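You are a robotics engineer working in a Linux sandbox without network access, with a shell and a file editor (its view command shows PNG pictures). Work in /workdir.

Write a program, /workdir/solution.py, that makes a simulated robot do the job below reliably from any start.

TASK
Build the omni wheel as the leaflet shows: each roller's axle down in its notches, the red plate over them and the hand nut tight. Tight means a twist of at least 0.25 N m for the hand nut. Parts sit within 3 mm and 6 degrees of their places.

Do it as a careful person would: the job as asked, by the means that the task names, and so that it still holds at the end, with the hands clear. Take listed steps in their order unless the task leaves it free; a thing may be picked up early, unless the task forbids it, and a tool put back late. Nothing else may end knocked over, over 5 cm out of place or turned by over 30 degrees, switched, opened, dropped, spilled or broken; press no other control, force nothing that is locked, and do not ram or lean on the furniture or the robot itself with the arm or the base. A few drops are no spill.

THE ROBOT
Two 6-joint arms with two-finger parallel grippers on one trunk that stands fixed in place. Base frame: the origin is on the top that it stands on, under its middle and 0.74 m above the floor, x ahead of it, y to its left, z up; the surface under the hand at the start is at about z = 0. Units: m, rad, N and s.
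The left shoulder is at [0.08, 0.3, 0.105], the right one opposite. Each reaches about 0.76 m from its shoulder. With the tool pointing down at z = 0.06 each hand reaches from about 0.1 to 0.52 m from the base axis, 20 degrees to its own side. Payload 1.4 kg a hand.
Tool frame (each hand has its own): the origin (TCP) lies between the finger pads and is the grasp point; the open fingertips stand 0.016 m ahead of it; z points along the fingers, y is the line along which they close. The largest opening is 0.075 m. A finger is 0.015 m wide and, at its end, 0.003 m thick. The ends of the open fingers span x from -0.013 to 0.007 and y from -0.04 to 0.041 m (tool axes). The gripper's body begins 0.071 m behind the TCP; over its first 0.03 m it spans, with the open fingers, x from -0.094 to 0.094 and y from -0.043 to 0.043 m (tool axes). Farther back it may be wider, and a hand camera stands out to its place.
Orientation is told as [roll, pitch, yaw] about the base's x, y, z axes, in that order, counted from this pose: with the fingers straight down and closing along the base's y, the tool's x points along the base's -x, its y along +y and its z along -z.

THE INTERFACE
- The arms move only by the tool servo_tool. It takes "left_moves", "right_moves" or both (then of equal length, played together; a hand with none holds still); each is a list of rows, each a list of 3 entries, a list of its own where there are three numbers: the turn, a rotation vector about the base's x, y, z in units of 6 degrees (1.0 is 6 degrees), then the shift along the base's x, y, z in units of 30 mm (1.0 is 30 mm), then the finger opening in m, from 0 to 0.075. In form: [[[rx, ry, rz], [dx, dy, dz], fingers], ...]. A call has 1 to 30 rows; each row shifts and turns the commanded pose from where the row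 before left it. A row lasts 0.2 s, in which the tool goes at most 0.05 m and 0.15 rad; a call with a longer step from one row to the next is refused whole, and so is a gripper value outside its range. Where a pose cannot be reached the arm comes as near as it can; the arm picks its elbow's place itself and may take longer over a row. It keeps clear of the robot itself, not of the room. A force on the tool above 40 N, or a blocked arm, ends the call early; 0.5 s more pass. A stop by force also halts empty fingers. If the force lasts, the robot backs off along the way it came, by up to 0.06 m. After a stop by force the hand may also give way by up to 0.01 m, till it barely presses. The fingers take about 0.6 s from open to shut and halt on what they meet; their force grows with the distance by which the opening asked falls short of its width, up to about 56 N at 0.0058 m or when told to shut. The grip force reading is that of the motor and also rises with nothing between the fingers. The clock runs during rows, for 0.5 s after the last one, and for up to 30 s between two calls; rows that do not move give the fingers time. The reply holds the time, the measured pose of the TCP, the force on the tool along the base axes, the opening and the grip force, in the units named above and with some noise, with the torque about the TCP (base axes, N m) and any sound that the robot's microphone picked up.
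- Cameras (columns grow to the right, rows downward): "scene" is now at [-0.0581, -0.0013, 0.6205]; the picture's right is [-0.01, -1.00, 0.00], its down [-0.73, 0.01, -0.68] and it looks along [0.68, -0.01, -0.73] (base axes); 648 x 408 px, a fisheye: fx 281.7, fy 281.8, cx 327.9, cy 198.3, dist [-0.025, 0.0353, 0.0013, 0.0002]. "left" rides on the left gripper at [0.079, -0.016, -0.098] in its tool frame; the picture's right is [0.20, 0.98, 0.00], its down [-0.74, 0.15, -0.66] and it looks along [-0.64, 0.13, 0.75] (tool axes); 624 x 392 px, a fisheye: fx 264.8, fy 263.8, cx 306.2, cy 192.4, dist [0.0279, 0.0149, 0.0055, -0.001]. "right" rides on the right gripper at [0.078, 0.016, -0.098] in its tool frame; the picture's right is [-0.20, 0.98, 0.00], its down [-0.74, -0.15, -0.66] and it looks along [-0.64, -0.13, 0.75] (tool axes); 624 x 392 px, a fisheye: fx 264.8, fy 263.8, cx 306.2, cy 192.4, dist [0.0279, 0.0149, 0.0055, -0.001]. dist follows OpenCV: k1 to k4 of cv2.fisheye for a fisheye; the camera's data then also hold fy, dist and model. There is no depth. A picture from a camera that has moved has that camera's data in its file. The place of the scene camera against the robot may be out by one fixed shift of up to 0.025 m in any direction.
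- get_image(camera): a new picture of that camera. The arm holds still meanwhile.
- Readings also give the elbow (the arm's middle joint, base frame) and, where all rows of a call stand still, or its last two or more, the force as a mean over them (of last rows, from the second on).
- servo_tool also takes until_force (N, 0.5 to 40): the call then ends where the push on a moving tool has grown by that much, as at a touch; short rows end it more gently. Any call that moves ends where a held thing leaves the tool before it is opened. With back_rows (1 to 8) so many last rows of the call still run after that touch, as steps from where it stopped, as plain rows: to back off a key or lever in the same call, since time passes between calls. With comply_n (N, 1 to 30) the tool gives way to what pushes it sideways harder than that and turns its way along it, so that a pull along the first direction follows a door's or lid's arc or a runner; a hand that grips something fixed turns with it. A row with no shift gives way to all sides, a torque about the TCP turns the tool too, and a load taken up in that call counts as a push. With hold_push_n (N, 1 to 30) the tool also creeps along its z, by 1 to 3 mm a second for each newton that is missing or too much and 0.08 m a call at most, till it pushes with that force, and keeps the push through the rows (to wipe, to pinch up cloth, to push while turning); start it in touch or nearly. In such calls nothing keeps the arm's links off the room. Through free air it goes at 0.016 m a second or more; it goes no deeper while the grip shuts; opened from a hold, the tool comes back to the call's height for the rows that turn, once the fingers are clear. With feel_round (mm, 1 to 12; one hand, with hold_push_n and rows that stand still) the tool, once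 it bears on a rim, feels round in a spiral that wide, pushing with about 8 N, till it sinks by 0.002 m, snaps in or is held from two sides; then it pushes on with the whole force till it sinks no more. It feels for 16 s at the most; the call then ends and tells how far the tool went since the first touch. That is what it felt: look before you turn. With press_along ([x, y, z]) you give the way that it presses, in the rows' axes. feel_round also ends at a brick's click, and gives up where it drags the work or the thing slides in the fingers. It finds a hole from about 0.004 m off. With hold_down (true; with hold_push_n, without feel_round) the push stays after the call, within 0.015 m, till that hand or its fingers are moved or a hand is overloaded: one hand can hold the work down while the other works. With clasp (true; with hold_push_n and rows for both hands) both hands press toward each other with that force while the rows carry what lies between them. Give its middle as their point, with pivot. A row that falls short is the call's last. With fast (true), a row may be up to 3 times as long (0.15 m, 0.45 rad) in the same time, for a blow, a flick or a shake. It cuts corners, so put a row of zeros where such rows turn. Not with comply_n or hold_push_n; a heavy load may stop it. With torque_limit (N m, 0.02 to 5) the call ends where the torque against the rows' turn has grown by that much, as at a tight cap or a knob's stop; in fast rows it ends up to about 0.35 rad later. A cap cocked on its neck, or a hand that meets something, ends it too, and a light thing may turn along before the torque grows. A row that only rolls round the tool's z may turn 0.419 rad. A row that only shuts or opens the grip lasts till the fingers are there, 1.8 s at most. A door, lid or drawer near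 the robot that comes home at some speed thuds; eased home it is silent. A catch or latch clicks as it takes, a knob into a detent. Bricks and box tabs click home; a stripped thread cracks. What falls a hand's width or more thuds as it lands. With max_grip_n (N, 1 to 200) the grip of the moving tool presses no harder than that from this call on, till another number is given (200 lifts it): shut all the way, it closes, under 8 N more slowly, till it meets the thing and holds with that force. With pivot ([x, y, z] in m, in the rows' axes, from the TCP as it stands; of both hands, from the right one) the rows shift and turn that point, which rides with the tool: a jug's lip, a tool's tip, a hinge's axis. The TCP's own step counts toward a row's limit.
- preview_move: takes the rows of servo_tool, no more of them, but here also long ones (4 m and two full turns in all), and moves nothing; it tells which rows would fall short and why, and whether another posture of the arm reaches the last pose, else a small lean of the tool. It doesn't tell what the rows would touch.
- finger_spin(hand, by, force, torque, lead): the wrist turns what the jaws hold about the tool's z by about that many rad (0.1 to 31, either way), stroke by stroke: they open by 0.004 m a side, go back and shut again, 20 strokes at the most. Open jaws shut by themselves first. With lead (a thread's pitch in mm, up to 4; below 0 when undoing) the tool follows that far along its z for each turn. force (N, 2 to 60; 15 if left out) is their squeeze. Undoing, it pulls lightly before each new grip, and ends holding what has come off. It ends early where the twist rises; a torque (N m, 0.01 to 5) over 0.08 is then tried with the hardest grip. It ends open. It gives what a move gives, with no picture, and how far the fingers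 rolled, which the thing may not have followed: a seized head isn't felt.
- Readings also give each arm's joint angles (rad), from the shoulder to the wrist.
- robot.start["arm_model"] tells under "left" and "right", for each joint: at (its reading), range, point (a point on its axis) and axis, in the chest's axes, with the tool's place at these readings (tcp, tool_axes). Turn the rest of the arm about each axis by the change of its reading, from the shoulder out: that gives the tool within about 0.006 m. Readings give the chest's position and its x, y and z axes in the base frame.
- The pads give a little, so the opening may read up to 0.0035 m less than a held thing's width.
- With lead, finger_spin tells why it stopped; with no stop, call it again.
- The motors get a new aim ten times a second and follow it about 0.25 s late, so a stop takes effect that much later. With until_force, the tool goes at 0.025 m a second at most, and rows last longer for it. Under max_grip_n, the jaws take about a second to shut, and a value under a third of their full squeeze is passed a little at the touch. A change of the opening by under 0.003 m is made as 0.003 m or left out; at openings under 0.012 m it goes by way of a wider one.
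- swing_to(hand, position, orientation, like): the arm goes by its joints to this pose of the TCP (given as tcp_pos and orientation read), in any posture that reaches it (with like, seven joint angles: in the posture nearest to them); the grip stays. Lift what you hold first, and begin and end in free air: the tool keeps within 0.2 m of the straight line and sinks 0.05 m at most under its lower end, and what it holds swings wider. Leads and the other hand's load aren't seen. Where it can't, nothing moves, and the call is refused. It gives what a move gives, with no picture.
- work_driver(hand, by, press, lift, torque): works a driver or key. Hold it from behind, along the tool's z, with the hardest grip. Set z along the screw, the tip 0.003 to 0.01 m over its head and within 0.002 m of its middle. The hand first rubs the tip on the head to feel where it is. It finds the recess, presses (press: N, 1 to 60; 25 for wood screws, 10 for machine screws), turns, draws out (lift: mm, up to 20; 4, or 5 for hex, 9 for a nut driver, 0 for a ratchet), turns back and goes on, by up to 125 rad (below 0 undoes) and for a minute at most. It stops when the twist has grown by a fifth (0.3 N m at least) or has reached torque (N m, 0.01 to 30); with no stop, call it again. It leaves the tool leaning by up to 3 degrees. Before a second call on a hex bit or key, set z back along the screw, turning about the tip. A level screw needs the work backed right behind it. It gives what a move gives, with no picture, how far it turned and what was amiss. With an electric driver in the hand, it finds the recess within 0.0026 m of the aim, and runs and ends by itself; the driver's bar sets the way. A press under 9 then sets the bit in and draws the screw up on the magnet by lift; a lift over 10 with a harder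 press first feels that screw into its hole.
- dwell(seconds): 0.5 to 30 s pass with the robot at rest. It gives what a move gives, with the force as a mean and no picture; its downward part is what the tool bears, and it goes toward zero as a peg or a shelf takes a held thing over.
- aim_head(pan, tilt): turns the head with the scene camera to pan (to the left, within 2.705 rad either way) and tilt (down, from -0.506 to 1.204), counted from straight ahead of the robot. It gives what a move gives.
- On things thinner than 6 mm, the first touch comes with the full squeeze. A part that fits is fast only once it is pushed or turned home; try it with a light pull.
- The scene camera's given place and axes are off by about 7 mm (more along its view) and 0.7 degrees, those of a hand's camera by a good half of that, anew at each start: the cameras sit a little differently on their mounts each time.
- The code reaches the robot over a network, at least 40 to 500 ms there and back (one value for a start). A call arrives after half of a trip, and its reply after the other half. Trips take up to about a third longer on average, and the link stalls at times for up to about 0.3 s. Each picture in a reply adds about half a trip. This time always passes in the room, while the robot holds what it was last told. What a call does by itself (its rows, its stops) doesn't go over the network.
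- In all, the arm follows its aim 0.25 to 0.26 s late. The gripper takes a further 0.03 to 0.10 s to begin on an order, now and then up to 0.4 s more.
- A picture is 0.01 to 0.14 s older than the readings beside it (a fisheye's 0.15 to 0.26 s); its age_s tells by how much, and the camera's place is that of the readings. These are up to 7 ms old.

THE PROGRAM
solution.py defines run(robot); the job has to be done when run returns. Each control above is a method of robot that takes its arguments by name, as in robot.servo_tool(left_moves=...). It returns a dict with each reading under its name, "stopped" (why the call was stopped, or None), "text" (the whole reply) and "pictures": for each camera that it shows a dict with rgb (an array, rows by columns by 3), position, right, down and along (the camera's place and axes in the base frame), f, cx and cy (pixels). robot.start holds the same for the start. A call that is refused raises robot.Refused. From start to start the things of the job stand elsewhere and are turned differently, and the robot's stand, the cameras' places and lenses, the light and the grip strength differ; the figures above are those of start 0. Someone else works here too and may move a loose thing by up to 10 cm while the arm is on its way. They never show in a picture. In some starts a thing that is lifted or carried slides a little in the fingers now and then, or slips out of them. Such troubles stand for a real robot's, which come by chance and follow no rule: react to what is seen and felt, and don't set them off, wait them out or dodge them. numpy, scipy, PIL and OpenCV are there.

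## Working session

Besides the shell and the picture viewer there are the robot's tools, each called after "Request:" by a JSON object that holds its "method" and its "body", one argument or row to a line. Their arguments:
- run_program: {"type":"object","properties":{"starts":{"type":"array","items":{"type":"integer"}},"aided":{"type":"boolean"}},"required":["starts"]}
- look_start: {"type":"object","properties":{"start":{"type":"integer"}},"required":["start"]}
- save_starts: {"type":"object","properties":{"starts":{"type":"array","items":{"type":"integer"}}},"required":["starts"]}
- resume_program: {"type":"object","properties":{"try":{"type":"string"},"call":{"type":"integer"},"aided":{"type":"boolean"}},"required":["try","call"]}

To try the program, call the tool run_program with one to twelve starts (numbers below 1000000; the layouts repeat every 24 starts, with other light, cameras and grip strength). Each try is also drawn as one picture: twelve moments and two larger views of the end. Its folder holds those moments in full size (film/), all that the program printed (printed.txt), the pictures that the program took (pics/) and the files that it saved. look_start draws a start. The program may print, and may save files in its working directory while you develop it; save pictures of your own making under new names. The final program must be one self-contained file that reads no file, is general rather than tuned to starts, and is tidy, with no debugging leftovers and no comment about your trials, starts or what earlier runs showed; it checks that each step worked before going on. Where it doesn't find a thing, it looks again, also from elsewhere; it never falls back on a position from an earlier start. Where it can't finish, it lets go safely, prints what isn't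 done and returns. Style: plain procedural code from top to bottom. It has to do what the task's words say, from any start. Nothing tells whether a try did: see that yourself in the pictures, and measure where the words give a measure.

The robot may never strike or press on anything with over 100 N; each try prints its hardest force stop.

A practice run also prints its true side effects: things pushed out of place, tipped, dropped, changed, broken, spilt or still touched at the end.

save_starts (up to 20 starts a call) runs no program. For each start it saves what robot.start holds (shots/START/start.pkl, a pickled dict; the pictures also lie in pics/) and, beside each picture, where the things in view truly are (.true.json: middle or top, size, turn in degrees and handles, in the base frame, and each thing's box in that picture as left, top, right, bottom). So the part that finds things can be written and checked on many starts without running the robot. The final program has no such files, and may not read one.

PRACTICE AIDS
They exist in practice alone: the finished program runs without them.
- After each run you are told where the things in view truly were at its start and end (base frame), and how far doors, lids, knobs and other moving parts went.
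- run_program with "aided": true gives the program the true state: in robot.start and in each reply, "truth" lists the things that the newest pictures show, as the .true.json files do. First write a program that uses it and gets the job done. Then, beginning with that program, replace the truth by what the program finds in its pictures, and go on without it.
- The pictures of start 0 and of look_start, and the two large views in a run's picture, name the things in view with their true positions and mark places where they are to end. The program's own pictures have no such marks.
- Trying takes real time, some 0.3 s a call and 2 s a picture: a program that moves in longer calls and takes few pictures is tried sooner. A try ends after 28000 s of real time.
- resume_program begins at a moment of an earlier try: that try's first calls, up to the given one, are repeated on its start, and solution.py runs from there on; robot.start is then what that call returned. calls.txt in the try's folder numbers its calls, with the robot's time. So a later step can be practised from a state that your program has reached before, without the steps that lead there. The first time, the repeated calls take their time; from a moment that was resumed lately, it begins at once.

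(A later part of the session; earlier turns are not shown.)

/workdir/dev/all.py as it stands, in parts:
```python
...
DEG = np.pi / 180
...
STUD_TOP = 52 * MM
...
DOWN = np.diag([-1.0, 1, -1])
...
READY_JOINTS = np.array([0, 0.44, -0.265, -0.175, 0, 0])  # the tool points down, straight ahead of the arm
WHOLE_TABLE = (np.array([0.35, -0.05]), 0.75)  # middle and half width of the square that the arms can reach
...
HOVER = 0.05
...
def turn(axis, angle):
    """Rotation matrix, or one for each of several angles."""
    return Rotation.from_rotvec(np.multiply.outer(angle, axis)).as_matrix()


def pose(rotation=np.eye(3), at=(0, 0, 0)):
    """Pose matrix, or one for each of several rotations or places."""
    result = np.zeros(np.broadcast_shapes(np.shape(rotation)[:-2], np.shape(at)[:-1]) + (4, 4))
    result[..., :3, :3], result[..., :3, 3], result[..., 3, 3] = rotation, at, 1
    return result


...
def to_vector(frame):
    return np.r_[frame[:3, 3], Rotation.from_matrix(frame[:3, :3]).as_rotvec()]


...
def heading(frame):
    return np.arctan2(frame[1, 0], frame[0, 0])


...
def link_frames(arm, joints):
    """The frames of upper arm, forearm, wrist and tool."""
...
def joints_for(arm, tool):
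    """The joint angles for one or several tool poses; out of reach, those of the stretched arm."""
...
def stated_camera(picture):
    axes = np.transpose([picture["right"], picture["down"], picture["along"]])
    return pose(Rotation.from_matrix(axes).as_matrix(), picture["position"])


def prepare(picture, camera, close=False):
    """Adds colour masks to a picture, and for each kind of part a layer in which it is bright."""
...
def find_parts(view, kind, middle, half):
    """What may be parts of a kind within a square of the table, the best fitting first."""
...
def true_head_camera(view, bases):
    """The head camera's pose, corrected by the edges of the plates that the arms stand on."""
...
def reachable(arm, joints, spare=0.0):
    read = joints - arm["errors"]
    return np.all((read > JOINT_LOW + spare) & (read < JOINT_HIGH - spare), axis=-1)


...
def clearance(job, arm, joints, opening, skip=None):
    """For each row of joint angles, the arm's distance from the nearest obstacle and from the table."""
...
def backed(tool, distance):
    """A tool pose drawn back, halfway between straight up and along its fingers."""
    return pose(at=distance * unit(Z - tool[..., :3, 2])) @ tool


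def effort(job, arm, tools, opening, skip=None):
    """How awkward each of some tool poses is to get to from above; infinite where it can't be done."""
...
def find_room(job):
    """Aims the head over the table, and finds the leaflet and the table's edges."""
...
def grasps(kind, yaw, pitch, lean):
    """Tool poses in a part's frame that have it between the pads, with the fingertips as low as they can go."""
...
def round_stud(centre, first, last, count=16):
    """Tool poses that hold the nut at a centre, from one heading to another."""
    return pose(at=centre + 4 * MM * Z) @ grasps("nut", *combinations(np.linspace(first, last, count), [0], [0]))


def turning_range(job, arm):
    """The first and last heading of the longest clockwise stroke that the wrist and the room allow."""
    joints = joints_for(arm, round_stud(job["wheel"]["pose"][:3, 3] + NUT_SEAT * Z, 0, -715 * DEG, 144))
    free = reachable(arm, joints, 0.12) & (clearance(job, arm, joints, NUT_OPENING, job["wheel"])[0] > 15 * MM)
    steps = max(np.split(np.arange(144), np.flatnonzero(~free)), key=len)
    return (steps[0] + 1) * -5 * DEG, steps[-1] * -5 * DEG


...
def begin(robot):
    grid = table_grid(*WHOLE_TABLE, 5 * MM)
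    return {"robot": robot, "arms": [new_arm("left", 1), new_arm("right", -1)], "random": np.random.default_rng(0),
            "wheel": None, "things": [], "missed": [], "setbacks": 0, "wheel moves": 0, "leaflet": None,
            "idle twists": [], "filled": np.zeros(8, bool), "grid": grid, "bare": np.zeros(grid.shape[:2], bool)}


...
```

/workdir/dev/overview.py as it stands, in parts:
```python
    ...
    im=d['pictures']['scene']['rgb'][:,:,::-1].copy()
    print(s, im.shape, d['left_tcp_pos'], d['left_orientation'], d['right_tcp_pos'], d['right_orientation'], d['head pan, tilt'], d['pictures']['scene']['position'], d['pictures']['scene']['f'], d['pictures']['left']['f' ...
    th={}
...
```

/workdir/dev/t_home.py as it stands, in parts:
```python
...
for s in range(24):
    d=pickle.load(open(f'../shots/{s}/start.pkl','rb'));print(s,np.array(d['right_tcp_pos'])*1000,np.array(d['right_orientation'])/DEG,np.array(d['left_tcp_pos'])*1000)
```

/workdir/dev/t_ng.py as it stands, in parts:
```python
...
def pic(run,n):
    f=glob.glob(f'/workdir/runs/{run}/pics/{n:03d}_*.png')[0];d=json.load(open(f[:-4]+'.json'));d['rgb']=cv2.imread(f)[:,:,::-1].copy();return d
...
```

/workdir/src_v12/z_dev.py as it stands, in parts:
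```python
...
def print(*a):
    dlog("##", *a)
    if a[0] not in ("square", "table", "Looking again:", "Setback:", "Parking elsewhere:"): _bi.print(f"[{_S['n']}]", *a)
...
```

```bash
cd /workdir && cat src/a_geometry.py
```

```text
"""Builds the omni wheel: eight rollers into the hub, the red plate over them, the hand nut tight.

The head camera tells roughly where things lie. The hand cameras measure them by fitting their
outlines, and each such measurement also corrects the arm's joint readings. Poses are 4 x 4
matrices in the base frame unless a name says otherwise; units are m, rad and N.
"""
import cv2
import numpy as np
from numpy.linalg import inv, norm
from scipy.ndimage import map_coordinates
from scipy.sparse.csgraph import dijkstra
from scipy.spatial.transform import Rotation

MM = 0.001
DEG = np.pi / 180
X, Y, Z = np.eye(3)

# The parts; "wheel" is the hub with the plate on it. A roller's frame is at its middle, with x along
# the axle; the others' frames are at their foot.
ROLLER_RADIUS = 12 * MM
WHEEL_RADIUS = 66 * MM
HUB_TOP = 16.3 * MM
POST_TOP = 31.5 * MM
STUD_TOP = 52 * MM
SEAT_RADIUS = 57.9 * MM
SEAT_HEIGHT = 13.6 * MM
PLATE_TOP = 7.3 * MM
BOSS_TOP = 18 * MM
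NUT_TOP = 18 * MM
NUT_SEAT = 33.5 * MM
TWIST_NEEDED = 0.25
TWIST_AIMED = 0.37
LEAFLET = np.array([0.21, 0.147, 0.262])  # half its width, how far it leans back, its height
REST_HEIGHT = {"roller": ROLLER_RADIUS, "hub": 0, "wheel": 0, "plate": 0, "nut": 0}
SEEN_HEIGHT = {"roller": ROLLER_RADIUS, "hub": HUB_TOP, "wheel": HUB_TOP + PLATE_TOP, "plate": PLATE_TOP / 2,
               "nut": NUT_TOP / 2}
RADIUS = {"roller": 22 * MM, "hub": WHEEL_RADIUS, "wheel": WHEEL_RADIUS, "plate": WHEEL_RADIUS, "nut": 20 * MM}
GRIP_WIDTH = {"roller": 24 * MM, "hub": 8 * MM, "wheel": 8 * MM, "plate": 41 * MM, "nut": 36 * MM}
SYMMETRY = {"roller": 180 * DEG, "hub": 45 * DEG, "wheel": 45 * DEG, "plate": 45 * DEG, "nut": 60 * DEG}
SPOKED = ("hub", "wheel", "plate")
STUDDED = ("hub", "wheel")

# The arms. Joints: base, shoulder, elbow, wrist pitch, wrist swing, roll.
DOWN = np.diag([-1.0, 1, -1])
WRIST_TO_TOOL = np.array([0.044, 0, 0.1663])
JOINT_LOW = np.array([-2.5, -1.45, -1.1, -3.0, -1.45, -2.04])
JOINT_HIGH = np.array([2.5, 2.0, 1.42, -0.05, 1.45, 2.04])
JOINT_LEVERS = np.array([0.45, 0.45, 0.35, 0.25, 0.18, 0.1])
READY_JOINTS = np.array([0, 0.44, -0.265, -0.175, 0, 0])  # the tool points down, straight ahead of the arm
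WHOLE_TABLE = (np.array([0.35, -0.05]), 0.75)  # middle and half width of the square that the arms can reach
WIDE_OPEN = 0.075
NUT_OPENING = 0.054
HOVER = 0.05
RAKE_STROKE = 0.06


# ---------------------------------------------------------------- poses and kinematics

def turn(axis, angle):
    """Rotation matrix, or one for each of several angles."""
    return Rotation.from_rotvec(np.multiply.outer(angle, axis)).as_matrix()


def pose(rotation=np.eye(3), at=(0, 0, 0)):
    """Pose matrix, or one for each of several rotations or places."""
    result = np.zeros(np.broadcast_shapes(np.shape(rotation)[:-2], np.shape(at)[:-1]) + (4, 4))
    result[..., :3, :3], result[..., :3, 3], result[..., 3, 3] = rotation, at, 1
    return result


def from_vector(vector):
    return pose(Rotation.from_rotvec(vector[3:]).as_matrix(), vector[:3])


def to_vector(frame):
    return np.r_[frame[:3, 3], Rotation.from_matrix(frame[:3, :3]).as_rotvec()]


def apply(frame, points):
    """Where points lie that are given in a frame, or in each of several frames."""
    origin = frame[:3, 3] if frame.ndim == 2 else frame[:, None, :3, 3]
    return np.asarray(points) @ np.swapaxes(frame[..., :3, :3], -1, -2) + origin


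def raised(frame, height):
    return pose(at=height * Z) @ frame


def heading(frame):
    return np.arctan2(frame[1, 0], frame[0, 0])


def unit(vectors):
    return vectors / (norm(vectors, axis=-1, keepdims=True) + 1e-12)


def difference(start, end):
    """The shift and the turn, along the base axes, that lead from one pose to another."""
    return end[:3, 3] - start[:3, 3], to_vector(end @ inv(start))[3:]


def between(start, end, share):
    shift, spin = difference(start, end)
    return pose(turn(spin, share) @ start[:3, :3], start[:3, 3] + share * shift)


def combinations(*values):
    """Every combination of the given values, as one flat array for each."""
    return [grid.ravel() for grid in np.meshgrid(*values, indexing="ij")]


def link_frames(arm, joints):
    """The frames of upper arm, forearm, wrist and tool."""
    base, shoulder, elbow, pitch, swing, roll = np.transpose(joints)
    upper = pose(turn(Z, base), arm["base"]) @ pose(turn(Y, shoulder), (0.02, 0, 0.105))
    fore = upper @ pose(turn(Y, elbow), (0, 0, 0.264))
    wrist = fore @ pose(turn(Y, pitch), (0.245, 0, 0.06))
    hand = wrist @ pose(turn(X, swing) @ turn(Z, roll) @ DOWN, (0, 0, -0.074))
    return upper, fore, wrist, hand @ pose(at=WRIST_TO_TOOL)


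def joints_for(arm, tool):
    """The joint angles for one or several tool poses; out of reach, those of the stretched arm."""
    x, y, z = np.transpose(tool[..., :3, 3] - tool[..., :3, :3] @ WRIST_TO_TOOL - arm["base"])
    base = np.arctan2(y, x)
    rest = turn(Z, -base) @ tool[..., :3, :3] @ DOWN
    lean = np.arctan2(rest[..., 0, 2], rest[..., 2, 2])
    swing = -np.arcsin(np.clip(rest[..., 1, 2], -1, 1))
    roll = np.arctan2(rest[..., 1, 0], rest[..., 1, 1])
    ahead, up = np.hypot(x, y) - 0.02 + 0.074 * np.sin(lean), z - 0.105 + 0.074 * np.cos(lean)
    upper, fore = 0.264, np.hypot(0.245, 0.06)
    span = np.clip(np.hypot(ahead, up), 0.02, upper + fore - 1e-6)
    shoulder = np.arctan2(ahead, up) - np.arccos((upper**2 + span**2 - fore**2) / (2 * upper * span))
    elbow = np.arccos((span**2 - upper**2 - fore**2) / (2 * upper * fore)) - np.arctan2(0.245, 0.06)
    return np.stack([base, shoulder, elbow, lean - shoulder - elbow, swing, roll], axis=-1)


# ---------------------------------------------------------------- shapes and their outlines
# A solid is a list of convex point clouds. An outline is a pair of arrays, points and tangents,
# that runs anticlockwise round the thing as the camera sees it.

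def prism(corners, low, high):
    return np.vstack([np.c_[corners, np.full(len(corners), z)] for z in (low, high)])


def circle(radius, centre=(0, 0)):
    angles = np.arange(48) * 7.5 * DEG
    return radius * np.c_[np.cos(angles), np.sin(angles)] + centre


def spoke_corners():
    """The corners of each of the eight spokes, from its root round its end and back to its root."""
    side = np.array([[31.0, 9.35, 0], [44.85, 15.45, 0], [64.2, 15.45, 0]]) * MM
    other_side = (side * (1, -1, 1))[::-1] @ turn(Z, 45 * DEG).T
    spoke = np.vstack([side, turn(Z, 22.5 * DEG) @ X * WHEEL_RADIUS, other_side])
    return [spoke @ turn(Z, k * 45 * DEG).T for k in range(8)]


def solid(kind):
    if kind == "roller":
        profile = [(x, 11.8 - 1.33 * (x / 13.45) ** 2) for x in np.linspace(-13.45, 13.45, 11)]
        profile += [(-14.93, 8.74), (14.93, 8.74)]
        return [np.vstack([np.c_[np.full(48, x), circle(radius)] for x, radius in profile]) * MM]
    if kind == "nut":
        lobes = [prism(circle(6 * MM, centre), 4.5 * MM, NUT_TOP) for centre in circle(14 * MM)[::8]]
        return lobes + [prism(circle(15 * MM), 0, NUT_TOP), prism(circle(16 * MM), 0, 4.5 * MM)]
    spokes = np.array(spoke_corners())[..., :2]
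    faces = [*spokes[:, [0, 1, 5, 6]], *spokes[:, 1:6], np.vstack(spokes[:, [0, 6]])]
    if kind == "hub":
        return [prism(face, 0, HUB_TOP) for face in faces]
    plate = [prism(face, 0, PLATE_TOP) for face in faces] + [prism(circle(20.5 * MM), 0, BOSS_TOP)]
    return [piece + (kind == "wheel") * HUB_TOP * Z for piece in plate]


def along_lines(lines, spacing):
    """The outline that follows some lines, each given by its corners."""
    points, tangents = [], []
    for corners in lines:
        corners = np.asarray(corners, float)
        steps = np.diff(corners, axis=0)
        way = np.r_[0, np.cumsum(norm(steps, axis=1))]
        stops = np.linspace(0, way[-1], max(3, round(way[-1] / spacing)))[1:-1]
        points.append(np.stack([np.interp(stops, way, column) for column in corners.T], axis=1))
        tangents.append(unit(steps)[np.searchsorted(way, stops) - 1])
    return np.vstack(points), np.vstack(tangents)


def silhouette(pieces, eye):
    """The outline of a solid as seen from a point in its own frame."""
    back = unit(eye)
    right = unit(np.cross(np.eye(3)[np.argmin(abs(back))], back))
    axes = np.array([right, np.cross(back, right), back])

    def flatten(points):
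        local = (points - eye) @ axes.T
        return (400 - 4000 * norm(eye) * local[:, :2] / local[:, 2:]).astype(np.float32)

    cover, lines = np.zeros((800, 800), np.uint8), []
    for piece in pieces:
        rim = piece[cv2.convexHull(flatten(piece), returnPoints=False)[:, 0]]
        cv2.fillConvexPoly(cover, np.int32(flatten(rim).round()), 1)
        lines.append(np.vstack([rim, rim[:1]]))
    points, tangents = along_lines(lines, 1.2 * MM)
    outside = points + 0.7 * MM * unit(np.cross(tangents, eye - points))
    free = sample(cover, flatten(outside)) < 0.5
    return points[free], tangents[free]


def outline_of(kind):
    """A function that gives a part's outline for a place of the eye. Of hub and wheel it is that of the top."""
    pieces, lines = solid(kind), []
    if kind not in STUDDED:
        return lambda eye: silhouette(pieces, eye)
    for a, b, c, tip, d, e, f in np.array(spoke_corners()) + SEEN_HEIGHT[kind] * Z:
        past_notches = [(a, b, (b + c) / 2), (c, tip, d), ((d + e) / 2, e, f)]
        lines += (past_notches if kind == "hub" else [(a, b, c, tip, d, e, f)]) + [(f, turn(Z, 45 * DEG) @ a)]
    points, tangents = along_lines(lines, 2 * MM)

    def facing_away(eye):
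        rays = (eye - points) / (eye[2] - SEEN_HEIGHT[kind])
        past_nut = np.min([norm((points + rise * rays)[:, :2], axis=1) for rise in (0.012, 0.025, 0.038)], axis=0)
        clear = (np.cross(rays, tangents)[:, 2] < 0.05) & (past_nut > 21 * MM)
        return points[clear], tangents[clear]

    return facing_away if kind == "wheel" else lambda eye: (points, tangents)


def seated_outline(eye):
    """A roller's outline without what the spokes beside its seat hide."""
    points, tangents = silhouette(solid("roller"), eye)
    below = np.maximum(HUB_TOP - SEAT_HEIGHT - points[:, 2], 0)
    clear = abs(points[:, 0] + below * eye[0] / eye[2]) < 15.3 * MM
    return points[clear], tangents[clear]


def finger_outline(opening):
    """The edges of the parted fingers that a hand camera sees against the table, in the tool frame."""
    finger = np.array([[5, 22.5, -45], [5, 7.9, -10.5], [5, 3.6, 13], [5, 2.4, 16], [5, 0, 16],
                       [-6.5, -0.1, 13], [-18.9, 0.15, 0], [-34.2, 1.3, -16]]) * MM + opening / 2 * Y
    lines = [finger[:3], finger[3:5], finger[3:5], finger[5:]]
    return along_lines(lines + [line[::-1] * (1, -1, 1) for line in lines], 2.5 * MM)


def finger_solid(opening):
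    profile = [(-6, 3, 16), (-19, 6, 0), (-30, 8, -10.5), (-47, 15, -28), (-57, 23, -45), (-57, 30, -71)]
    sections = [np.c_[(*combinations([back, 5], [0, thickness]), np.full(4, z))] * MM + opening / 2 * Y
                for back, thickness, z in profile]
    return [np.vstack(pair) * (1, side, 1) for pair in zip(sections, sections[1:]) for side in (1, -1)]


def seat_of(index):
    """The pose of a seated roller in the hub's frame."""
    return pose(turn(Z, index * 45 * DEG)) @ pose(turn(Z, 90 * DEG), (SEAT_RADIUS, 0, SEAT_HEIGHT))
```

```bash
cd /workdir && cat src/d_look.py; cat src/z_dev.py; cat dev/t_ng.py dev/load.py dev/pics.py dev/piclist.py | head -80
```

```text
# ---------------------------------------------------------------- looking with the head

def head_view(job):
    """A head picture in which the robot is masked, and so is all but the table once that is known."""
    picture = job["robot"].get_image(camera="scene")["pictures"]["scene"]
    view = prepare(picture, stated_camera(picture) @ job["head error"])
    balls = robot_balls(job, job["arms"], mast_top=0.28)  # balls nearer the head would mask much bare table
    sphere = unit(np.column_stack(combinations(*[np.linspace(-1, 1, 4)] * 3)))
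    view["hidden"] = mask_of(view, pose(), balls[:, None, :3] + balls[:, None, 3:] * sphere) | job["off table"]
    return view


def find_room(job):
    """Aims the head over the table, and finds the leaflet and the table's edges."""
    for pan, tilt in [(-0.15, 1.0), (0.2, 0.9), (-0.5, 0.9)]:
        command(job, "aim_head", pan=pan, tilt=tilt)
        command(job, "dwell", seconds=0.5)
        job.update({"head error": pose(), "off table": False})
        view = head_view(job)
        bare = dict(view, hidden=np.zeros_like(view["hidden"]))
        view["camera"] = true_head_camera(bare, [arm["stated"]["base"] for arm in job["arms"]])
        job["head error"] = inv(bare["camera"]) @ view["camera"]
        job["leaflet"] = find_leaflet(view)
        if job["leaflet"] is not None:
            leaflet = grown(leaflet_mask(view, job["leaflet"]), 1)
            job["edges"] = find_table(dict(view, hidden=view["hidden"] | leaflet), job["leaflet"])
            ground = on_plane(view, np.dstack(np.indices(leaflet.shape)[::-1]), 0)
            job["off table"] = ~grown(~leaflet, 4) | (inside_table(job, ground) < -10 * MM)
            return
    raise RuntimeError("the leaflet and the table are not to be seen")


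def inside_table(job, points):
    normals, distances = job["edges"]
    return np.min(distances - points @ normals.T, axis=-1)


def in_sight(view, kind, frame):
    """The share of a part that a picture would show."""
    return 1 - sample(view["hidden"], project(view, apply(frame, np.vstack(solid(kind)))), 1).mean()


def on_wheel(job, thing):
    """Whether a loose part lies on or against the wheel."""
    return bool(job["wheel"]) and apart(thing, job["wheel"]) < WHEEL_RADIUS + RADIUS[thing["kind"]] - 8 * MM


def strays(job, kind):
    return [thing for thing in job["things"] if thing["kind"] == kind and believable(thing) and on_wheel(job, thing)]


def note_parts(job, view, kind, middle, half):
    """Maps the loose parts in a picture, and gives them. What it can't show stays where it was last seen."""
    def within(thing):
        place, distinct = thing["pose"][:3, 3], view["close"] or not on_wheel(job, thing)
        return distinct and abs(place[:2] - middle[:2]).max() < half and inside_table(job, place) > -10 * MM

    def outdated(thing):
        replaced = any(apart(thing, other) < 20 * MM for other in found)
        return thing["kind"] == kind and (replaced or within(thing) and in_sight(view, kind, thing["pose"]) > 0.9)

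    if view["close"]:
        view = dict(view, hidden=view["hidden"] | leaflet_mask(view, job["leaflet"]))
    found = [thing for thing in find_parts(view, kind, middle, half) if within(thing)]
    job["things"] = found + [thing for thing in job["things"] if not outdated(thing)]
    return found


def survey(job, kinds=("roller", "plate", "nut")):
    """Looks over the whole table for the wheel, for loose parts and for bare places."""
    view, wheel = head_view(job), job["wheel"]
    found = find_parts(view, wheel["kind"] if wheel else "hub", *WHOLE_TABLE)
    found = [thing for thing in found if believable(thing) and thing["seen"] > 0.4]
    if found and (not wheel or apart(wheel, found[0]) > 25 * MM):
        job["wheel"] = found[0]
    pixels = project(view, job["grid"])
    job["bare"] = np.where(sample(view["hidden"], pixels, 1) > 0, job["bare"], sample(view["table"], pixels) > 0.5)
    if job["wheel"]:
        rim = prism(circle(70 * MM), 10 * MM, 22 * MM)
        view["hidden"] |= mask_of(view, (found + [job["wheel"]])[0]["pose"], [rim])
    for kind in kinds:
        note_parts(job, view, kind, *WHOLE_TABLE)
    debug("survey", job, view)  #DBG


# ---------------------------------------------------------------- looking with a hand

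def hand_view(job, arm):
    """A picture of a hand's camera, once it is still, in which the fingers and what they hold are masked."""
    for _ in range(5):
        picture = job["robot"].get_image(camera=arm["name"])["pictures"][arm["name"]]
        stated_mount = arm.setdefault("stated mount", inv(arm["read"]) @ stated_camera(picture))
        before, arm["read"] = arm["read"], stated_camera(picture) @ inv(stated_mount)
        if norm(difference(before, arm["read"])[0]) < 1.7 * MM:
            break
    view = prepare(picture, tool_of(arm) @ arm.setdefault("mount", stated_mount), close=True)
    load = [apply(arm["held"]["pose"], piece) for piece in solid(arm["held"]["kind"])] if arm["held"] else []
    view["hidden"] = grown(mask_of(view, tool_of(arm), finger_solid(arm["width"]) + load), 3)
    return view


def find_mount(job, arm):
    """Finds how a camera truly sits on its hand, from where it sees the open fingers."""
    set_fingers(job, arm, WIDE_OPEN)
    for bearing in (70 * DEG, 0, -40 * DEG, 110 * DEG):
        view, edges = hand_view(job, arm), finger_outline(arm["width"])
        view["hidden"][:] = False
        fingers = fit_outline(view, "dark", lambda _: edges, tool_of(arm), [6 * MM] * 3 + [0.2 * DEG] * 3,
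                              (20, 14, 10, 6, 3, 2, 1.5))
        debug("mount", arm, view, fingers)  #DBG
        if fingers["fit"] > 0.5:
            arm["mount"], arm["mount found"] = inv(fingers["pose"]) @ view["camera"], True
            return
        park(job, arm, bearing)
    raise RuntimeError(f"the {arm['name']} camera doesn't make out its fingers")


def learn(arm, view, found, mapped):
    """A Kalman step on the joints' errors and on the pose of a part that lies still. Gives that pose.

    Unless it is the part that this hand saw last, it is taken to lie level and near its place on the map.
    In the arm's ready posture, the place of its tool is taken as read.
    """
    read, ready = joints_for(arm["stated"], arm["read"]), link_frames(arm["stated"], READY_JOINTS)[-1]
    spoked, covariance = found["kind"] in SPOKED, arm["covariance"]
    covariance[:6, :6] += np.eye(6) * (0.001**2 + 0.007**2 * norm(read - arm["last read"]))
    ray = np.r_[apply(inv(found["pose"]), view["camera"][:3, 3]), 0, 0, 0] * (0.003 if spoked else 0.012)
    noise = np.diag([0.25 * MM] * 3 + [0.2 * DEG if spoked else 2 * DEG] * 3) ** 2
    noise += np.outer(ray, ray) + 2 * found["covariance"]
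    in_tool = arm["mount"] @ inv(view["camera"]) @ found["pose"]

    def offset(errors):
        return (ready - link_frames(arm["stated"], READY_JOINTS + errors)[-1])[..., :3, 3]

    def compare():
        errors = arm["errors"] + 1e-5 * np.eye(7, 6, -1)
        seen = pose(at=offset(errors)) @ link_frames(arm["stated"], read + errors)[-1] @ in_tool
        misses = np.array([to_vector(inv(arm["landmark"]) @ frame) for frame in seen])
        slopes = np.c_[(misses[0] - misses[1:]).T / 1e-5, np.eye(6)]
        return misses[0], slopes, inv(slopes @ covariance @ slopes.T + noise)

    miss, slopes, weight = compare()
    surprise = miss @ weight @ miss  #DBG
    if miss @ weight @ miss > 25:
        arm["landmark"] = pose(turn(Z, heading(found["pose"])), [*mapped[:2, 3], REST_HEIGHT[found["kind"]]])
        miss = np.maximum(compare()[0], [-1, -1, 0, -1, -1, -1])
        doubt = np.maximum([4 * MM, 4 * MM, 0.7 * MM, 0.7 * DEG, 0.7 * DEG, 1], 0.7 * abs(miss))
        if found["kind"] in STUDDED:
            doubt[2:5] = 0.3 * MM, 0.1 * DEG, 0.1 * DEG
        covariance[6:], covariance[:, 6:] = 0, 0
        covariance[6:, 6:] = np.diag(doubt**2)
        miss, slopes, weight = compare()
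    gain = covariance @ slopes.T @ weight
    covariance -= gain @ slopes @ covariance
    arm["covariance"] = (covariance + covariance.T) / 2
    arm["errors"] = arm["errors"] + gain[:6] @ miss
    arm["base"] = arm["stated"]["base"] + offset(arm["errors"])
    arm["landmark"] = arm["landmark"] @ from_vector(gain[6:] @ miss)
    arm["last read"], view["camera"] = read, tool_of(arm) @ arm["mount"]
    debug("learn", arm, view, found, miss, surprise)  #DBG
    return tool_of(arm) @ in_tool if spoked else arm["landmark"]


def measure_held(arm, view):
    """Finds how the part lies in the fingers. Tells whether the picture leaves no doubt about that."""
    held, tool = arm["held"], view["camera"] @ inv(arm["mount"])
    kind, before, fingers = held["kind"], tool @ held["pose"], finger_solid(arm["width"])
    view = dict(view, hidden=grown(mask_of(view, tool, fingers), 3))
    unmoved = fit_outline(view, kind, outline_of(kind), before, [0.1 * MM] * 3 + [0.1 * DEG] * 3, (1.5,))["fit"] > 0.35
    if kind == "roller":
        view["hidden"] = grown(mask_of(view, tool, [piece[piece[:, 0] > 0] for piece in fingers]), 1)
    found, steady = measure(view, kind, before), measure(view, kind, before, play=0.1)
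    if held["looks"] and steady["fit"] > found["fit"] - 0.04:
        found = steady
    if found["fit"] < 0.8 and not unmoved:
        found = max(found, measure(view, kind, before, (20, 14, 9, 6, 4, 3, 2, 1.5)), key=lambda thing: thing["fit"])
    debug("held", arm, view, found, {"fit": unmoved})  #DBG
    if believable(found) and (found["fit"] > 0.68 or not unmoved):
        shift, spin = difference(before, found["pose"])
        slid = norm(np.cross(shift, unit((before - view["camera"])[:3, 3]))) > 0.5 * MM or norm(spin) > 5 * DEG
        held["looks"] = 1 if slid else held["looks"] + 1
        held["pose"] = inv(tool) @ between(before, found["pose"], 1 / min(held["looks"], 3))
    return believable(found) or unmoved


def is_seated(job, thing):
    """Whether a part that was seen is one of the rollers in the hub."""
    seats = (job["wheel"]["pose"] @ seat_of(np.arange(8)))[job["filled"] & (thing["kind"] == "roller")]
    return any(apart(thing, {"pose": seat}) < 9 * MM and abs(seat[:, 0] @ thing["pose"][:, 0]) > 0.97 for seat in seats)


def locate(job, arm, thing, view):
    """Measures a part in a picture of a hand's camera. Tells whether it is there."""
    kind = thing["kind"]
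    found = [measure(view, kind, thing["pose"])]
    if found[0]["fit"] < 0.85 or is_seated(job, found[0]):
        found += find_parts(view, kind, thing["pose"][:3, 3], 0.05)
    found = [other for other in found
             if believable(other) and apart(thing, other) < 0.06 + RADIUS[kind] and not is_seated(job, other)]
    if not found:
        debug("missing", arm, view, thing)  #DBG
        return False
    found = min(found, key=lambda other: apart(thing, other) - 0.04 * other["fit"])
    alike = round((heading(thing["pose"]) - heading(found["pose"])) / SYMMETRY[kind]) * SYMMETRY[kind]
    found = measure(view, kind, found["pose"] @ pose(turn(Z, alike)), (1.5,))
    thing.update(found, pose=learn(arm, view, found, thing["pose"]))
    return True


def look_at(job, arm, thing, view=None):
    """Measures a part and gives the picture. One that isn't there is struck off the map, and the step broken off."""
    view = view or hand_view(job, arm)
    if not locate(job, arm, thing, view):
        job["things"] = [other for other in job["things"] if other is not thing]
        raise RuntimeError(f"the {thing['kind']} is not where it was last seen")
    return view


def off_seat(view, seat, roller):
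    """How far a roller lies from a seat, across the line of sight."""
    ray = unit(seat[:3, 3] - view["camera"][:3, 3])
    return norm([*np.cross(roller[:3, 3] - seat[:3, 3], ray), 15 * MM * np.cross(roller[:3, 0], seat[:3, 0]) @ ray])


def check_seats(job, view):
    """Notes which of the seats in sight hold a roller, and which rollers lie loose on or by the hub."""
    hub, askew = job["wheel"]["pose"], []
    seats = hub @ seat_of(np.arange(8))
    stud = mask_of(view, hub, [prism(circle(6 * MM), HUB_TOP, STUD_TOP)])
    view = dict(view, hidden=view["hidden"] | view["red"] | stud)
    for index, seat in enumerate(seats):
        if in_sight(view, "roller", seat) > 0.8 and unit(view["camera"][:3, 3] - seat[:3, 3])[2] > 0.77:
            spread = [8 * MM] * 3 + [4 * DEG, 4 * DEG, 20 * DEG]
            roller = fit_outline(view, "roller", seated_outline, seat, spread, (3, 2, 1.5, 1.5))
            there = roller["fit"] > 0.5 and colour_match(view, "roller", seat)
            job["filled"][index] = there and off_seat(view, seat, roller["pose"]) < 1.5 * MM
            job["things"] = [thing for thing in job["things"] if apart(thing, {"pose": seat}) > 12 * MM]
            if there and not job["filled"][index]:
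                askew.append(dict(roller, kind="roller", pose=seat))
            debug("seat", index, view, seat, dict(roller, fit=roller["fit"] * there))  #DBG
    for seat in [*seats[job["filled"]], *(roller["pose"] for roller in askew)]:
        view["hidden"] |= grown(mask_of(view, seat, solid("roller")), 3)
    note_parts(job, view, "roller", hub[:3, 3], 0.09)
    job["things"] += askew
    debug("seats", job)  #DBG


def nut_on_stud(job, view):
    """The pose of the nut, or None if it isn't on the stud."""
    yaw, height = combinations(np.arange(4) * 15 * DEG, NUT_SEAT + np.array([2, 8]) * MM)
    spread = [0.07 * MM, 0.07 * MM, 6 * MM, 0.2 * DEG, 0.2 * DEG, 20 * DEG]
    nut = max((fit_outline(view, "dark", outline_of("nut"), guess, spread, (8, 5, 3, 2, 1.5))
               for guess in job["wheel"]["pose"] @ pose(turn(Z, yaw), np.outer(height, Z))), key=lambda fit: fit["fit"])
    debug("nut", job, view, nut)  #DBG
    inside = mask_of(view, nut["pose"], solid("nut")) & ~view["hidden"]
    return nut["pose"] if nut["fit"] > 0.42 and view["red"][inside].mean() < 0.4 else None


def inspect_wheel(job, arm, views):
    """Looks at the wheel from several sides, unless a part lies loose on it. That also trues up the arm."""
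    yaw, pitch = combinations(np.arange(24) * 15 * DEG, [0, 15 * DEG, 30 * DEG])
    rolls, is_open = [], job["wheel"]["kind"] == "hub"
    for _ in range(views):
        middle = job["wheel"]["pose"][:3, 3] * (1, 1, 0) + HUB_TOP * Z
        tools = pose(turn(Z, yaw) @ turn(Y, pitch) @ DOWN, middle) @ pose(at=(-0.018, 0, -0.085))
        roll = joints_for(arm, tools)[:, 5]
        costs = effort(job, arm, tools, WIDE_OPEN) + 6 * abs(pitch - len(rolls) % 2 * 24 * DEG)
        costs += sum(5 * np.exp(-(roll - other) ** 2) for other in rolls)
        if not np.isfinite(costs.min()):
            raise RuntimeError("the hand can't get over the wheel")
        rolls.append(roll[costs.argmin()])
        travel(job, arm, tools[costs.argmin()])
        view = hand_view(job, arm)
        if is_open and job["setbacks"]:
            note_parts(job, view, "plate", middle, 0.12)
            if strays(job, "plate"):
                raise RuntimeError("the plate lies loose on the hub")
        look_at(job, arm, job["wheel"], view)
        if is_open:
            check_seats(job, view)
            if strays(job, "roller"):
                break
    return view


import pickle as _pk, time as _tm, traceback as _tb, os as _os, builtins as _bi
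np.set_printoptions(precision=1, suppress=True, linewidth=220)
_S = {"n": 0, "truth": [], "pic": 0, "t0": _tm.time(), "seat": []}
_log = open("dbg.txt", "w", buffering=1)
def dlog(*a): _bi.print(f"[{_S['n']}]", *a, file=_log)
def print(*a):
    dlog("##", *a)
    if a[0] not in ("square", "table", "Looking again:", "Setback:", "Parking elsewhere:"): _bi.print(f"[{_S['n']}]", *a)
class _Proxy:
    def __init__(s, r): s._r = r; s.start = r.start; s.Refused = r.Refused
    def __getattr__(s, name):
        def call(**k):
            r = getattr(s._r, name)(**k); _S["n"] += 1
            if name == "get_image": _S["truth"] = r.get("truth", []); _S["pic"] += 1
            elif name == "preview_move": dlog("  > preview", r["text"][-60:])
            else:
                h = "left" if "left_moves" in k or k.get("hand") == "left" else "right"; rows = k.get(h + "_moves", [])
                o = {a: b for a, b in k.items() if "moves" not in a}
                dlog("  >", name[:5], h[0], len(rows), np.sum([x[1] for x in rows], 0) * 30, o or "", "t", r.get("time"), np.array(r[h + "_tcp_pos"]) * 1000, "F", r[h + "_ft_force"], "Tz", r[h + "_torque"][2], "w", r[h + "_grip_width"], r["stopped"] or "",
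                     *[l for l in r["text"].split("\n") if l and not l.startswith(("left_", "right_", "left j", "right j", "time", "chest", "head pan"))])
            return r
        return call
def _true(kind, at):
    c = [t for t in _S["truth"] if t["name"].endswith(kind)]
    return min(c, key=lambda t: norm(t["centre"] - at)) if c else None
def _mm(T): v = to_vector(T); return np.r_[v[:3] / MM, v[3:] / DEG]
def _keep(tag, view, **k):
    if KEEP:
        _os.makedirs("v", exist_ok=True)
        pic = {a: view[a] for a in ("f", "fy", "cx", "cy", "dist", "position", "right", "down", "along")}
        _pk.dump(dict(pic=pic, png=cv2.imencode(".png", view["rgb"])[1], camera=view["camera"], close=view["close"], hidden=np.packbits(view["hidden"]), truth=_S["truth"], **k), open(f"v/{_S['n']:04d}_{tag}.pkl", "wb"))
def debug(tag, *a):
    if tag == "survey":
        job, view = a; dlog("survey", *[f"{t['kind'][0]}{t['fit']:.2f}{(t['pose'][:2,3]*1000).round()}" for t in filter(None, [job["wheel"]] + job["things"])]); _keep(tag, view, things=job["things"])
    elif tag == "mount":
        arm, view, f = a; dlog("mount", arm["name"], round(f["fit"], 2), _mm(inv(tool_of(arm)) @ f["pose"])); _keep(tag, view, arm=arm)
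    elif tag == "learn":
        arm, view, f, miss, sur = a; L = arm["landmark"]; t = _true(f["kind"], L[:3, 3])
        dlog("learn", f["kind"], f"fit {f['fit']:.2f} seen {f['seen']:.2f} sur {sur:.0f} miss", np.r_[miss[:3] / MM, miss[3:] / DEG], "err", arm["errors"] / DEG, "at", _mm(L), (t["centre"], t["yaw"], t["tilt"]) if t else "")
        _keep(tag, view, arm=arm, things=[dict(f, pose=L)])
    elif tag == "held":
        arm, view, f, u = a; H = arm["mount"] @ inv(view["camera"]) @ f["pose"]; t = _true(f["kind"], f["pose"][:3, 3])
        dlog("held", f["kind"], f"fit {f['fit']:.2f}/{u['fit']:.2f} seen {f['seen']:.2f}", H[:3, 3] / MM, "axis", H[:3, 0 if f["kind"] == "roller" else 2] / DEG, "was", arm["held"]["pose"][:3, 3] / MM, "at", f["pose"][:3, 3] / MM, (t["centre"], t["yaw"], t["tilt"]) if t else ""); _keep(tag, view, arm=arm, things=[f])
    elif tag == "missing":
        arm, view, t = a; dlog("missing", t["kind"], _mm(t["pose"])); _keep(tag, view, arm=arm, things=[t])
    elif tag == "seat":
        i, view, seat, r = a; _S["seat"].append(f"{i}:{r['fit']:.2f}/{off_seat(view, seat, r['pose'])/MM:.1f}" if r["fit"] else f"{i}:-")
    elif tag == "seats":
        dlog("seats", a[0]["filled"] * 1, *_S["seat"]); _S["seat"] = []
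    elif tag == "grasp":
        arm, t, c, hold = a; dlog("grasp", arm["name"], t["kind"], _mm(t["pose"]), round(c, 1), Rotation.from_matrix(hold[:3, :3] @ DOWN).as_euler("ZXY", True))
    elif tag == "line":
        R = tool_of(_S["job"]["builder"])[:3, :3]; dlog("line", a[0] / MM, a[1] @ R / MM, a[2] @ R / DEG)
    elif tag == "nut":
        job, view, f = a; t = _true("nut", np.zeros(3)); h = _true("hub", np.zeros(3)); dlog("nut", round(f["fit"], 2), _mm(inv(job["wheel"]["pose"]) @ f["pose"]), *[(x["centre"], x["yaw"], x["tilt"]) for x in (t, h) if x]); _keep(tag, view, things=[dict(f, kind="nut")])
    elif tag == "put": dlog("put", a[0]["name"], _mm(a[1]), round(a[2], 1))
    elif tag == "down": dlog("down", _mm(a[0]["pose"]))
    elif tag == "mark":
        job = a[0]; _S["job"] = job; dlog("MARK", *a[1:], round(_tm.time() - _S["t0"])); _pk.dump({k: v for k, v in job.items() if k != "robot"}, open(f"job{_S['n']}.pkl", "wb"))
    else: dlog(tag, *a)
def restore(robot, path):
    job = _pk.load(open(path, "rb")); job["robot"] = _Proxy(robot); _S["job"] = job; _S["n"] = int(path.split("job")[-1][:-4]); return job
KEEP = True
from load import *
import json
def pic(run,n):
    f=glob.glob(f'/workdir/runs/{run}/pics/{n:03d}_*.png')[0];d=json.load(open(f[:-4]+'.json'));d['rgb']=cv2.imread(f)[:,:,::-1].copy();return d
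if __name__=='__main__':
    p=pic('035_start147',450);v=prepare(p,stated_camera(p),True)
    print([(t['pose'][:3,3]*1000,t['fit']) for t in find_parts(v,'nut',np.array([.038,.104,0]),.05)])
    cm=colour_match;colour_match=lambda *a:1
    import load;load.colour_match=colour_match
    for t in find_parts(v,'nut',np.array([.038,.104,0]),.05):
        m=mask_of(v,t['pose'],solid('nut'));ar=grown(m,5)&~grown(m,1)
        print(t['pose'][:3,3]*1000,t['fit'],np.median(v['rgb'][m],0),np.median(v['rgb'][ar],0),v['blue'][m].mean(),v['blue'][ar].mean())
    load.colour_match=cm
    for n in (4,341,347,364,370,391,653):
        p=pic('035_start147',n);v=prepare(p,stated_camera(p));v['camera']=true_head_camera(v,[np.array([.06,.3,0]),np.array([.06,-.3,0])])
        print(n,[((t['pose'][:2,3]*1000).round(),round(float(t['fit']),2),float(t['seen'])) for t in find_parts(v,'nut',np.array([.038,.104,0]),.04)])
import glob,pickle,time
exec(compile(''.join(open(f).read() for f in sorted(glob.glob('/workdir/src/[a-y]_*.py'))),'/workdir/dev/all.py','exec'))
open('/workdir/dev/all.py','w').write(''.join(open(f).read() for f in sorted(glob.glob('/workdir/src/[a-y]_*.py'))))
np.set_printoptions(precision=1,suppress=True,linewidth=200)

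def overlay(v,things,half=110,z=2.2,centre=None):
    P=[in_picture(v,t['pose'],*outline_of(t['kind'])(apply(inv(t['pose']),v['camera'][:3,3]))) for t in things]
    u=(P[0][0].mean(0) if centre is None else np.array(centre))-half
    im=cv2.warpAffine(v['rgb'][:,:,::-1].copy(),np.float32([[z,0,-u[0]*z],[0,z,-u[1]*z]]),(int(2*half*z),)*2,flags=cv2.INTER_CUBIC)
    for t,(px,n) in zip(things,P):
        o,f=find_edges(v[t['kind']],px,n,1.5);h=sample(v['hidden'],px,1)>0
        for p,ok,hh in zip(px,(abs(o)<.7)&(f>3.2),h): cv2.circle(im,tuple(((p-u)*z).round().astype(int)),1,(255,0,0) if hh else (0,200,0) if ok else (255,0,255),-1)
    return im
def sheet(T,cols,name='m.png'):
    T=list(T)+[T[0]*0]*(-len(T)%cols);cv2.imwrite('/workdir/dev/'+name,np.vstack([np.hstack(T[k:k+cols]) for k in range(0,len(T),cols)]))
def load_view(f):
    d=pickle.load(open(f,'rb'))
    v=prepare(dict(d['pic'],rgb=cv2.imdecode(d['png'],1)),d['camera'],d['close'])
    v['hidden']=np.unpackbits(d['hidden'])[:v['hidden'].size].reshape(v['hidden'].shape)>0
    return d,v
import sys,cv2,numpy as np,glob
run=sys.argv[1];T=[]
for n in sys.argv[2:]:
    f=glob.glob(f'/workdir/runs/{run}/pics/{int(n):03d}_*.png')[0];im=cv2.resize(cv2.imread(f),(624,392))
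    cv2.putText(im,f.split('/')[-1],(5,20),0,.6,(0,255,0),2);T.append(im)
c=3 if len(T)>4 else 2
T+=[T[0]*0]*(-len(T)%c)
cv2.imwrite('/workdir/dev/m.png',np.vstack([np.hstack(T[i:i+c]) for i in range(0,len(T),c)]))
import sys,glob,json
run,a,b=sys.argv[1],int(sys.argv[2]),int(sys.argv[3])
for f in sorted(glob.glob(f'/workdir/runs/{run}/pics/*.json'),key=lambda f:int(f.split('/')[-1].split('_')[0])):
    n=f.split('/')[-1][:-5]
    if a<=int(n.split('_')[0])<=b:
        d=json.load(open(f));print(n.replace('_right','R').replace('_scene','S').replace('_left','L')+('' if 'scene' in n else '%d,%d'%tuple(round(100*x) for x in d['position'][:2])),end=' ')
print()
```

```bash
cd /workdir && ls runs/049_start246 && head -5 runs/049_start246/calls.txt | cut -c1-300 && cd dev && python piclist.py 049_start246 250 620 | head -c 3500; echo; grep -n "left" ../runs/049_start246/calls.txt | head -5 | cut -c1-200
```

```text
calls.txt
film
film.png
pics
printed.txt
solution.py
1 1.3 s aim_head
2 2.5 s dwell
3 2.6 s get_image
4 3.4 s get_image
5 6.1 s servo_tool
253R34,-6 256R32,-11 257S 271R9,20 275R10,19 279R10,20 286S 289R39,-17 293R38,-16 294S 302L-1,45 303L-1,45 306R-2,-46 307S 313L18,31 315R23,-35 316S 323L23,23 325R22,-12 326S 333L16,45 334L16,45 336R18,-51 337S 343L8,12 345R8,-11 346S 348R38,-26 351S 354R34,-6 357R32,-11 358S 364L1,41 365L1,41 368R-2,-46 369S 377L18,31 379R23,-35 380S 386L14,22 388R21,-20 389S 399L9,41 401R11,-48 402S 410L16,11 412R22,-22 413S 415R38,-26 418S 422R34,-6 425R32,-11 426S 433L1,41 434L1,41 437R-2,-46 438S 446L18,31 448R23,-35 449S 457L22,28 458L22,28 460R27,-25 461S 468L0,44 470R4,-52 471S 480L21,16 481L21,16 483R27,-25 484S 487L27,7 488L27,7 491S 495R34,-7 498R32,-11 499S 505L1,40 506L1,40 509R-2,-46 510S 517L18,31 519R23,-35 520S 527L23,23 529R22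,-12 530S 536L16,45 537L16,45 539R17,-52 540S 549L8,12 551R9,-11 552S 560L19,43 561L19,43 563R27,-43 564S 571L5,53 572L5,53 574R5,-54 575S 578S 582R36,-6 585R32,-11 586S 593L1,41 594L1,41 597R-2,-46 598S 605L18,31 607R23,-35 608S 616L14,22 618R21,-20 619S 
```

```bash
cd /workdir/dev && nproc && timeout 100 python - <<'E' 2>&1 | head -c 2500
from t_ng import *
B=[np.array([.06,.3,0]),np.array([.06,-.3,0])]
run='049_start244';p=pic(run,3);v=prepare(p,stated_camera(p));E=inv(v['camera'])@true_head_camera(v,B)
for n in sorted(int(f.split('/')[-1].split('_')[0]) for f in glob.glob(f'/workdir/runs/{run}/pics/*scene.png'))[1:18]:
    p=pic(run,n);v=prepare(p,stated_camera(p)@E)
    print(n,*[f"{k}{(t['pose'][:2,3]*1000).round()}" for k in ('hub','wheel') for t in find_parts(v,k,*WHOLE_TABLE)[:1] if t['fit']>.6],end=' | ')
E
python piclist.py 049_start244 0 480 | head -c 3000
```

```text
2
3 hub[ 389. -182.] | 4 hub[ 389. -182.] | 9 hub[ 389. -182.] | 25 hub[ 441. -161.] | 51 hub[ 442. -161.] | 74 | 101 | 123 hub[ 442. -162.] wheel[ 674. -388.] | 162 hub[ 442. -162.] | 186 wheel[ 673. -387.] | 209 hub[ 442. -162.] | 234 | 262 hub[ 441. -162.] | 281 hub[ 441. -161.] wheel[ 310. -276.] | 317 | 341 wheel[ 445. -163.] | 358 | 000L31,20 000S 000R32,-28 003S 004S 006L31,20 008R32,-28 009S 013R40,-12 017R40,-15 020R43,-18 024R45,-20 025S 028R33,-35 030R30,-34 032R30,-34 037R30,-34 040R34,-16 042R34,-15 045R34,-15 050R34,-15 051S 054R20,-18 056R20,-17 061R20,-17 064R33,-20 066R33,-20 069R33,-20 073R33,-20 074S 076R28,-33 079R27,-33 081R27,-33 086R27,-33 088R38,-27 091R39,-26 093R39,-26 095R38,-26 100R38,-27 101S 103R40,-12 106R39,-12 110R39,-12 113R37,-23 115R37,-23 117R37,-23 122R37,-23 123S 125R34,0 128R34,1 132R34,1 135R51,-26 137R51,-26 139R51,-26 141R50,-26 144R51,-26 146R51,-26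 148R50,-26 150R51,-26 153R50,-26 155R51,-26 157R51,-26 161R50,-26 162S 165R41,-46 168R40,-46 170R40,-46 174R40,-46 177R32,-12 179R32,-12 181R32,-12 185R31,-12 186S 188R54,-14 190R54,-14 192R53,-14 197R53,-14 199R39,-8 201R40,-7 203R40,-7 208R39,-8 209S 215R12,-22 219R11,-21 223R11,-21 228R11,-21 234S 236R14,-14 238R14,-14 242R14,-14 244R43,-26 247R43,-26 249R43,-26 251R43,-26 255R43,-26 257R44,-18 261R45,-20 262S 264R55,-35 266R53,-35 268R54,-35 274R53,-34 281S 283R28,-36 285R28,-35 287R28,-35 291R29,-35 292R29,-35 294R43,-24 297R42,-24 299R42,-24 300R42,-24 302R42,-24 304R43,-23 306R42,-24 308R42,-24 310R42,-24 316R44,-19 317S 325L4,20 329L4,19 334L4,20 341S 347R13,3 351R12,4 355R13,4 358S 364S 367R44,-18 370R45,-20 371S 373R18,7 375R18,7 379R18,7 382S 388S 391R44,-18 394R45,-20 395S 397R17,13 399R17,13 403R17,13 406S 412S 416R44,-18 419R45,-20 420S 422R23,10 424R23,9 428R23,9 431S 437S 441R43,-18 444R44,-20 445S 447R24,10 449R23,9 453R23,10 456S 462S 466R44,-18 469R45,-20 470S 472R24,10 474R23,9 478R23,9 
```

```bash
cd /workdir/dev && python piclist.py 049_start246 190 260; sed -n 225,290p ../runs/049_start246/calls.txt | tr '\n' ';' | cut -c1-2500
```

```text
194S 196R31,-25 198R31,-25 202R31,-25 205R28,-17 207R28,-17 209R28,-17 213R28,-17 214S 227L7,21 228L7,21 237L6,20 238L6,20 242L7,20 243L7,20 248S 253R34,-6 256R32,-11 257S 
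225 374.0 s servo_tool;226 377.1 s servo_tool;227 377.2 s get_image;228 377.7 s get_image;229 379.7 s preview_move;230 379.9 s preview_move;231 380.1 s preview_move;232 380.2 s preview_move;233 380.4 s preview_move;234 380.6 s preview_move;235 380.7 s preview_move;236 380.9 s preview_move;237 381.0 s preview_move;238 381.2 s preview_move;239 381.5 s preview_move;240 381.6 s preview_move;241 388.4 s servo_tool;242 388.6 s get_image;243 389.0 s preview_move;244 389.4 s preview_move;245 391.0 s servo_tool;246 391.1 s get_image;247 391.5 s preview_move;248 391.6 s preview_move;249 393.9 s servo_tool;250 394.1 s get_image;251 397.1 s servo_tool;252 399.1 s servo_tool;253 400.4 s servo_tool;254 400.5 s preview_move;255 404.0 s servo_tool;256 404.2 s get_image;257 408.2 s servo_tool;258 414.8 s servo_tool;259 415.0 s get_image;260 423.0 s servo_tool;261 426.5 s servo_tool;262 426.7 s get_image;263 427.1 s get_image;264 429.3 s preview_move;265 429.5 s preview_move;266 429.6 s preview_move;267 429.8 s preview_move;268 430.0 s preview_move;269 430.2 s preview_move;270 432.7 s servo_tool;271 432.9 s get_image;272 433.2 s get_image;273 440.0 s servo_tool;274 441.2 s servo_tool;275 441.3 s get_image;276 441.6 s get_image;277 444.4 s preview_move;278 444.5 s preview_move;279 444.7 s preview_move;280 444.9 s preview_move;281 451.9 s servo_tool;282 452.0 s get_image;283 457.3 s servo_tool;284 457.5 s get_image;285 458.1 s get_image;286 460.7 s preview_move;287 460.8 s preview_move;288 461.0 s preview_move;289 461.2 s preview_move;290 461.3 s preview_move;
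```

```bash
cd /workdir/dev && cat > fake.py <<'E'
from t_ng import *
import load
load.debug=lambda *a:None
def room_job(run):
    class R:
        Refused=Exception
        def get_image(s,camera): return {'pictures':{camera:pic(run,s.n)}}
        def __getattr__(s,n):
            return lambda **k: {'left_orientation':[0,0,0],'right_orientation':[0,0,0],'left_tcp_pos':[.397,.297,.118],'right_tcp_pos':[.397,-.297,.118],'left_grip_width':.075,'right_grip_width':.075,'stopped':None,'text':''}
    r=R();r.n=3;job=begin(r);find_room(job);return job
def set_errors(arm,e):
    arm['errors']=e;ready=link_frames(arm['stated'],READY_JOINTS)[-1]
    arm['base']=arm['stated']['base']+(ready-link_frames(arm['stated'],READY_JOINTS+e)[-1])[:3,3]
def put_arm(arm,tool): arm['read']=arm['aim']=tool
def parked(arm,b=70*DEG): put_arm(arm,pose(turn(Z,b*arm['side']),arm['base'])@pose(DOWN,(.25,0,.13)))
E
timeout 200 python - <<'E' 2>&1 | head -50
from fake import *
job=room_job('049_start244');L,R=job['arms'];parked(L);job['builder']=R
print(to_vector(job['leaflet'])*[1000,1000,1000,57,57,57])
job['wheel']={'kind':'wheel','pose':pose(turn(Z,-30*DEG),(.44,-.161,0)),'fit':1,'seen':1};job['filled'][:]=True
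rng=np.random.default_rng(1)
for i in range(14):
    set_errors(R,rng.normal(0,[.012]*3+[.045]*3));R['held']=None
    first,last=turning_range(job,R)
    R['held']={'kind':'nut','pose':inv(grasps('nut',*np.zeros((3,1)))[0])};R['width']=.034
    nut = round_stud(np.zeros(3), first - 10 * DEG, last)[0] @ R["held"]["pose"]
    place = pose(turn(Z, heading(nut) - heading(job["wheel"]["pose"])-np.arange(8)*10*DEG), STUD_TOP * Z)
    tools = job["wheel"]["pose"] @ place @ inv(R["held"]["pose"])
    hi=joints_for(R,backed(tools,HOVER));lo=joints_for(R,tools)
    print(R['errors'][3:]/DEG,round(first/DEG),round(last/DEG),effort(job,R,tools,.042,job['wheel']),reachable(R,hi,.06)[0],clearance(job,R,hi,.042,job['wheel'])[0][0].round(3),clearance(job,R,lo,.042,job['wheel'])[0][0].round(3))
E
```

```text
table [21. 36. 35. 13.] [0.6 0.3 0.2 1. ] [0.7 0.7 0. ]
[546.9 -76.8   0.    0.    0.  -42.4]
[-3.4  2.3  1.2] -225 -450 [inf inf inf inf inf inf inf inf] False 0.038 0.038
[0.8 0.1 1.4] -225 -450 [0.3 0.3 0.8 0.8 inf inf inf inf] True 0.044 0.044
[ 1.5  0.1 -0.8] -230 -455 [0.4 0.8 0.8 inf inf inf inf inf] True 0.039 0.039
[-0.7  3.3  2.6] -225 -450 [0.9 inf inf inf inf inf inf inf] True 0.037 0.037
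[-1.1  0.6  0.6] -230 -455 [inf inf inf inf inf inf inf inf] False 0.033 0.034
[5.3 1.7 1.7] -225 -450 [0.4 0.4 0.3 0.3 0.3 0.2 0.7 0.7] True 0.038 0.038
[ 0.3 -3.2 -1.8] -230 -455 [0.9 inf inf inf inf inf inf inf] True 0.037 0.037
[ 0.2  0.1 -1.3] -230 -455 [0.9 inf inf inf inf inf inf inf] True 0.036 0.036
[-2.1  1.9 -1.3] -230 -455 [inf inf inf inf inf inf inf inf] False 0.039 0.039
[-0.1 -3.2 -0.8] -230 -455 [0.9 0.8 inf inf inf inf inf inf] True 0.04 0.04
[-2.9  0.5 -1.2] -355 -455 [inf inf inf inf inf inf inf inf] False 0.03 0.03
[ 0.7  3.2 -0.8] -225 -450 [0.9 0.9 inf inf inf inf inf inf] True 0.035 0.035
[ 2.3 -0.9 -3.8] -230 -455 [0.3 0.3 0.3 0.2 0.7 0.7 inf inf] True 0.046 0.046
[ 0.5 -4.2 -3.1] -230 -455 [0.3 0.8 0.8 inf inf inf inf inf] True 0.043 0.043
```

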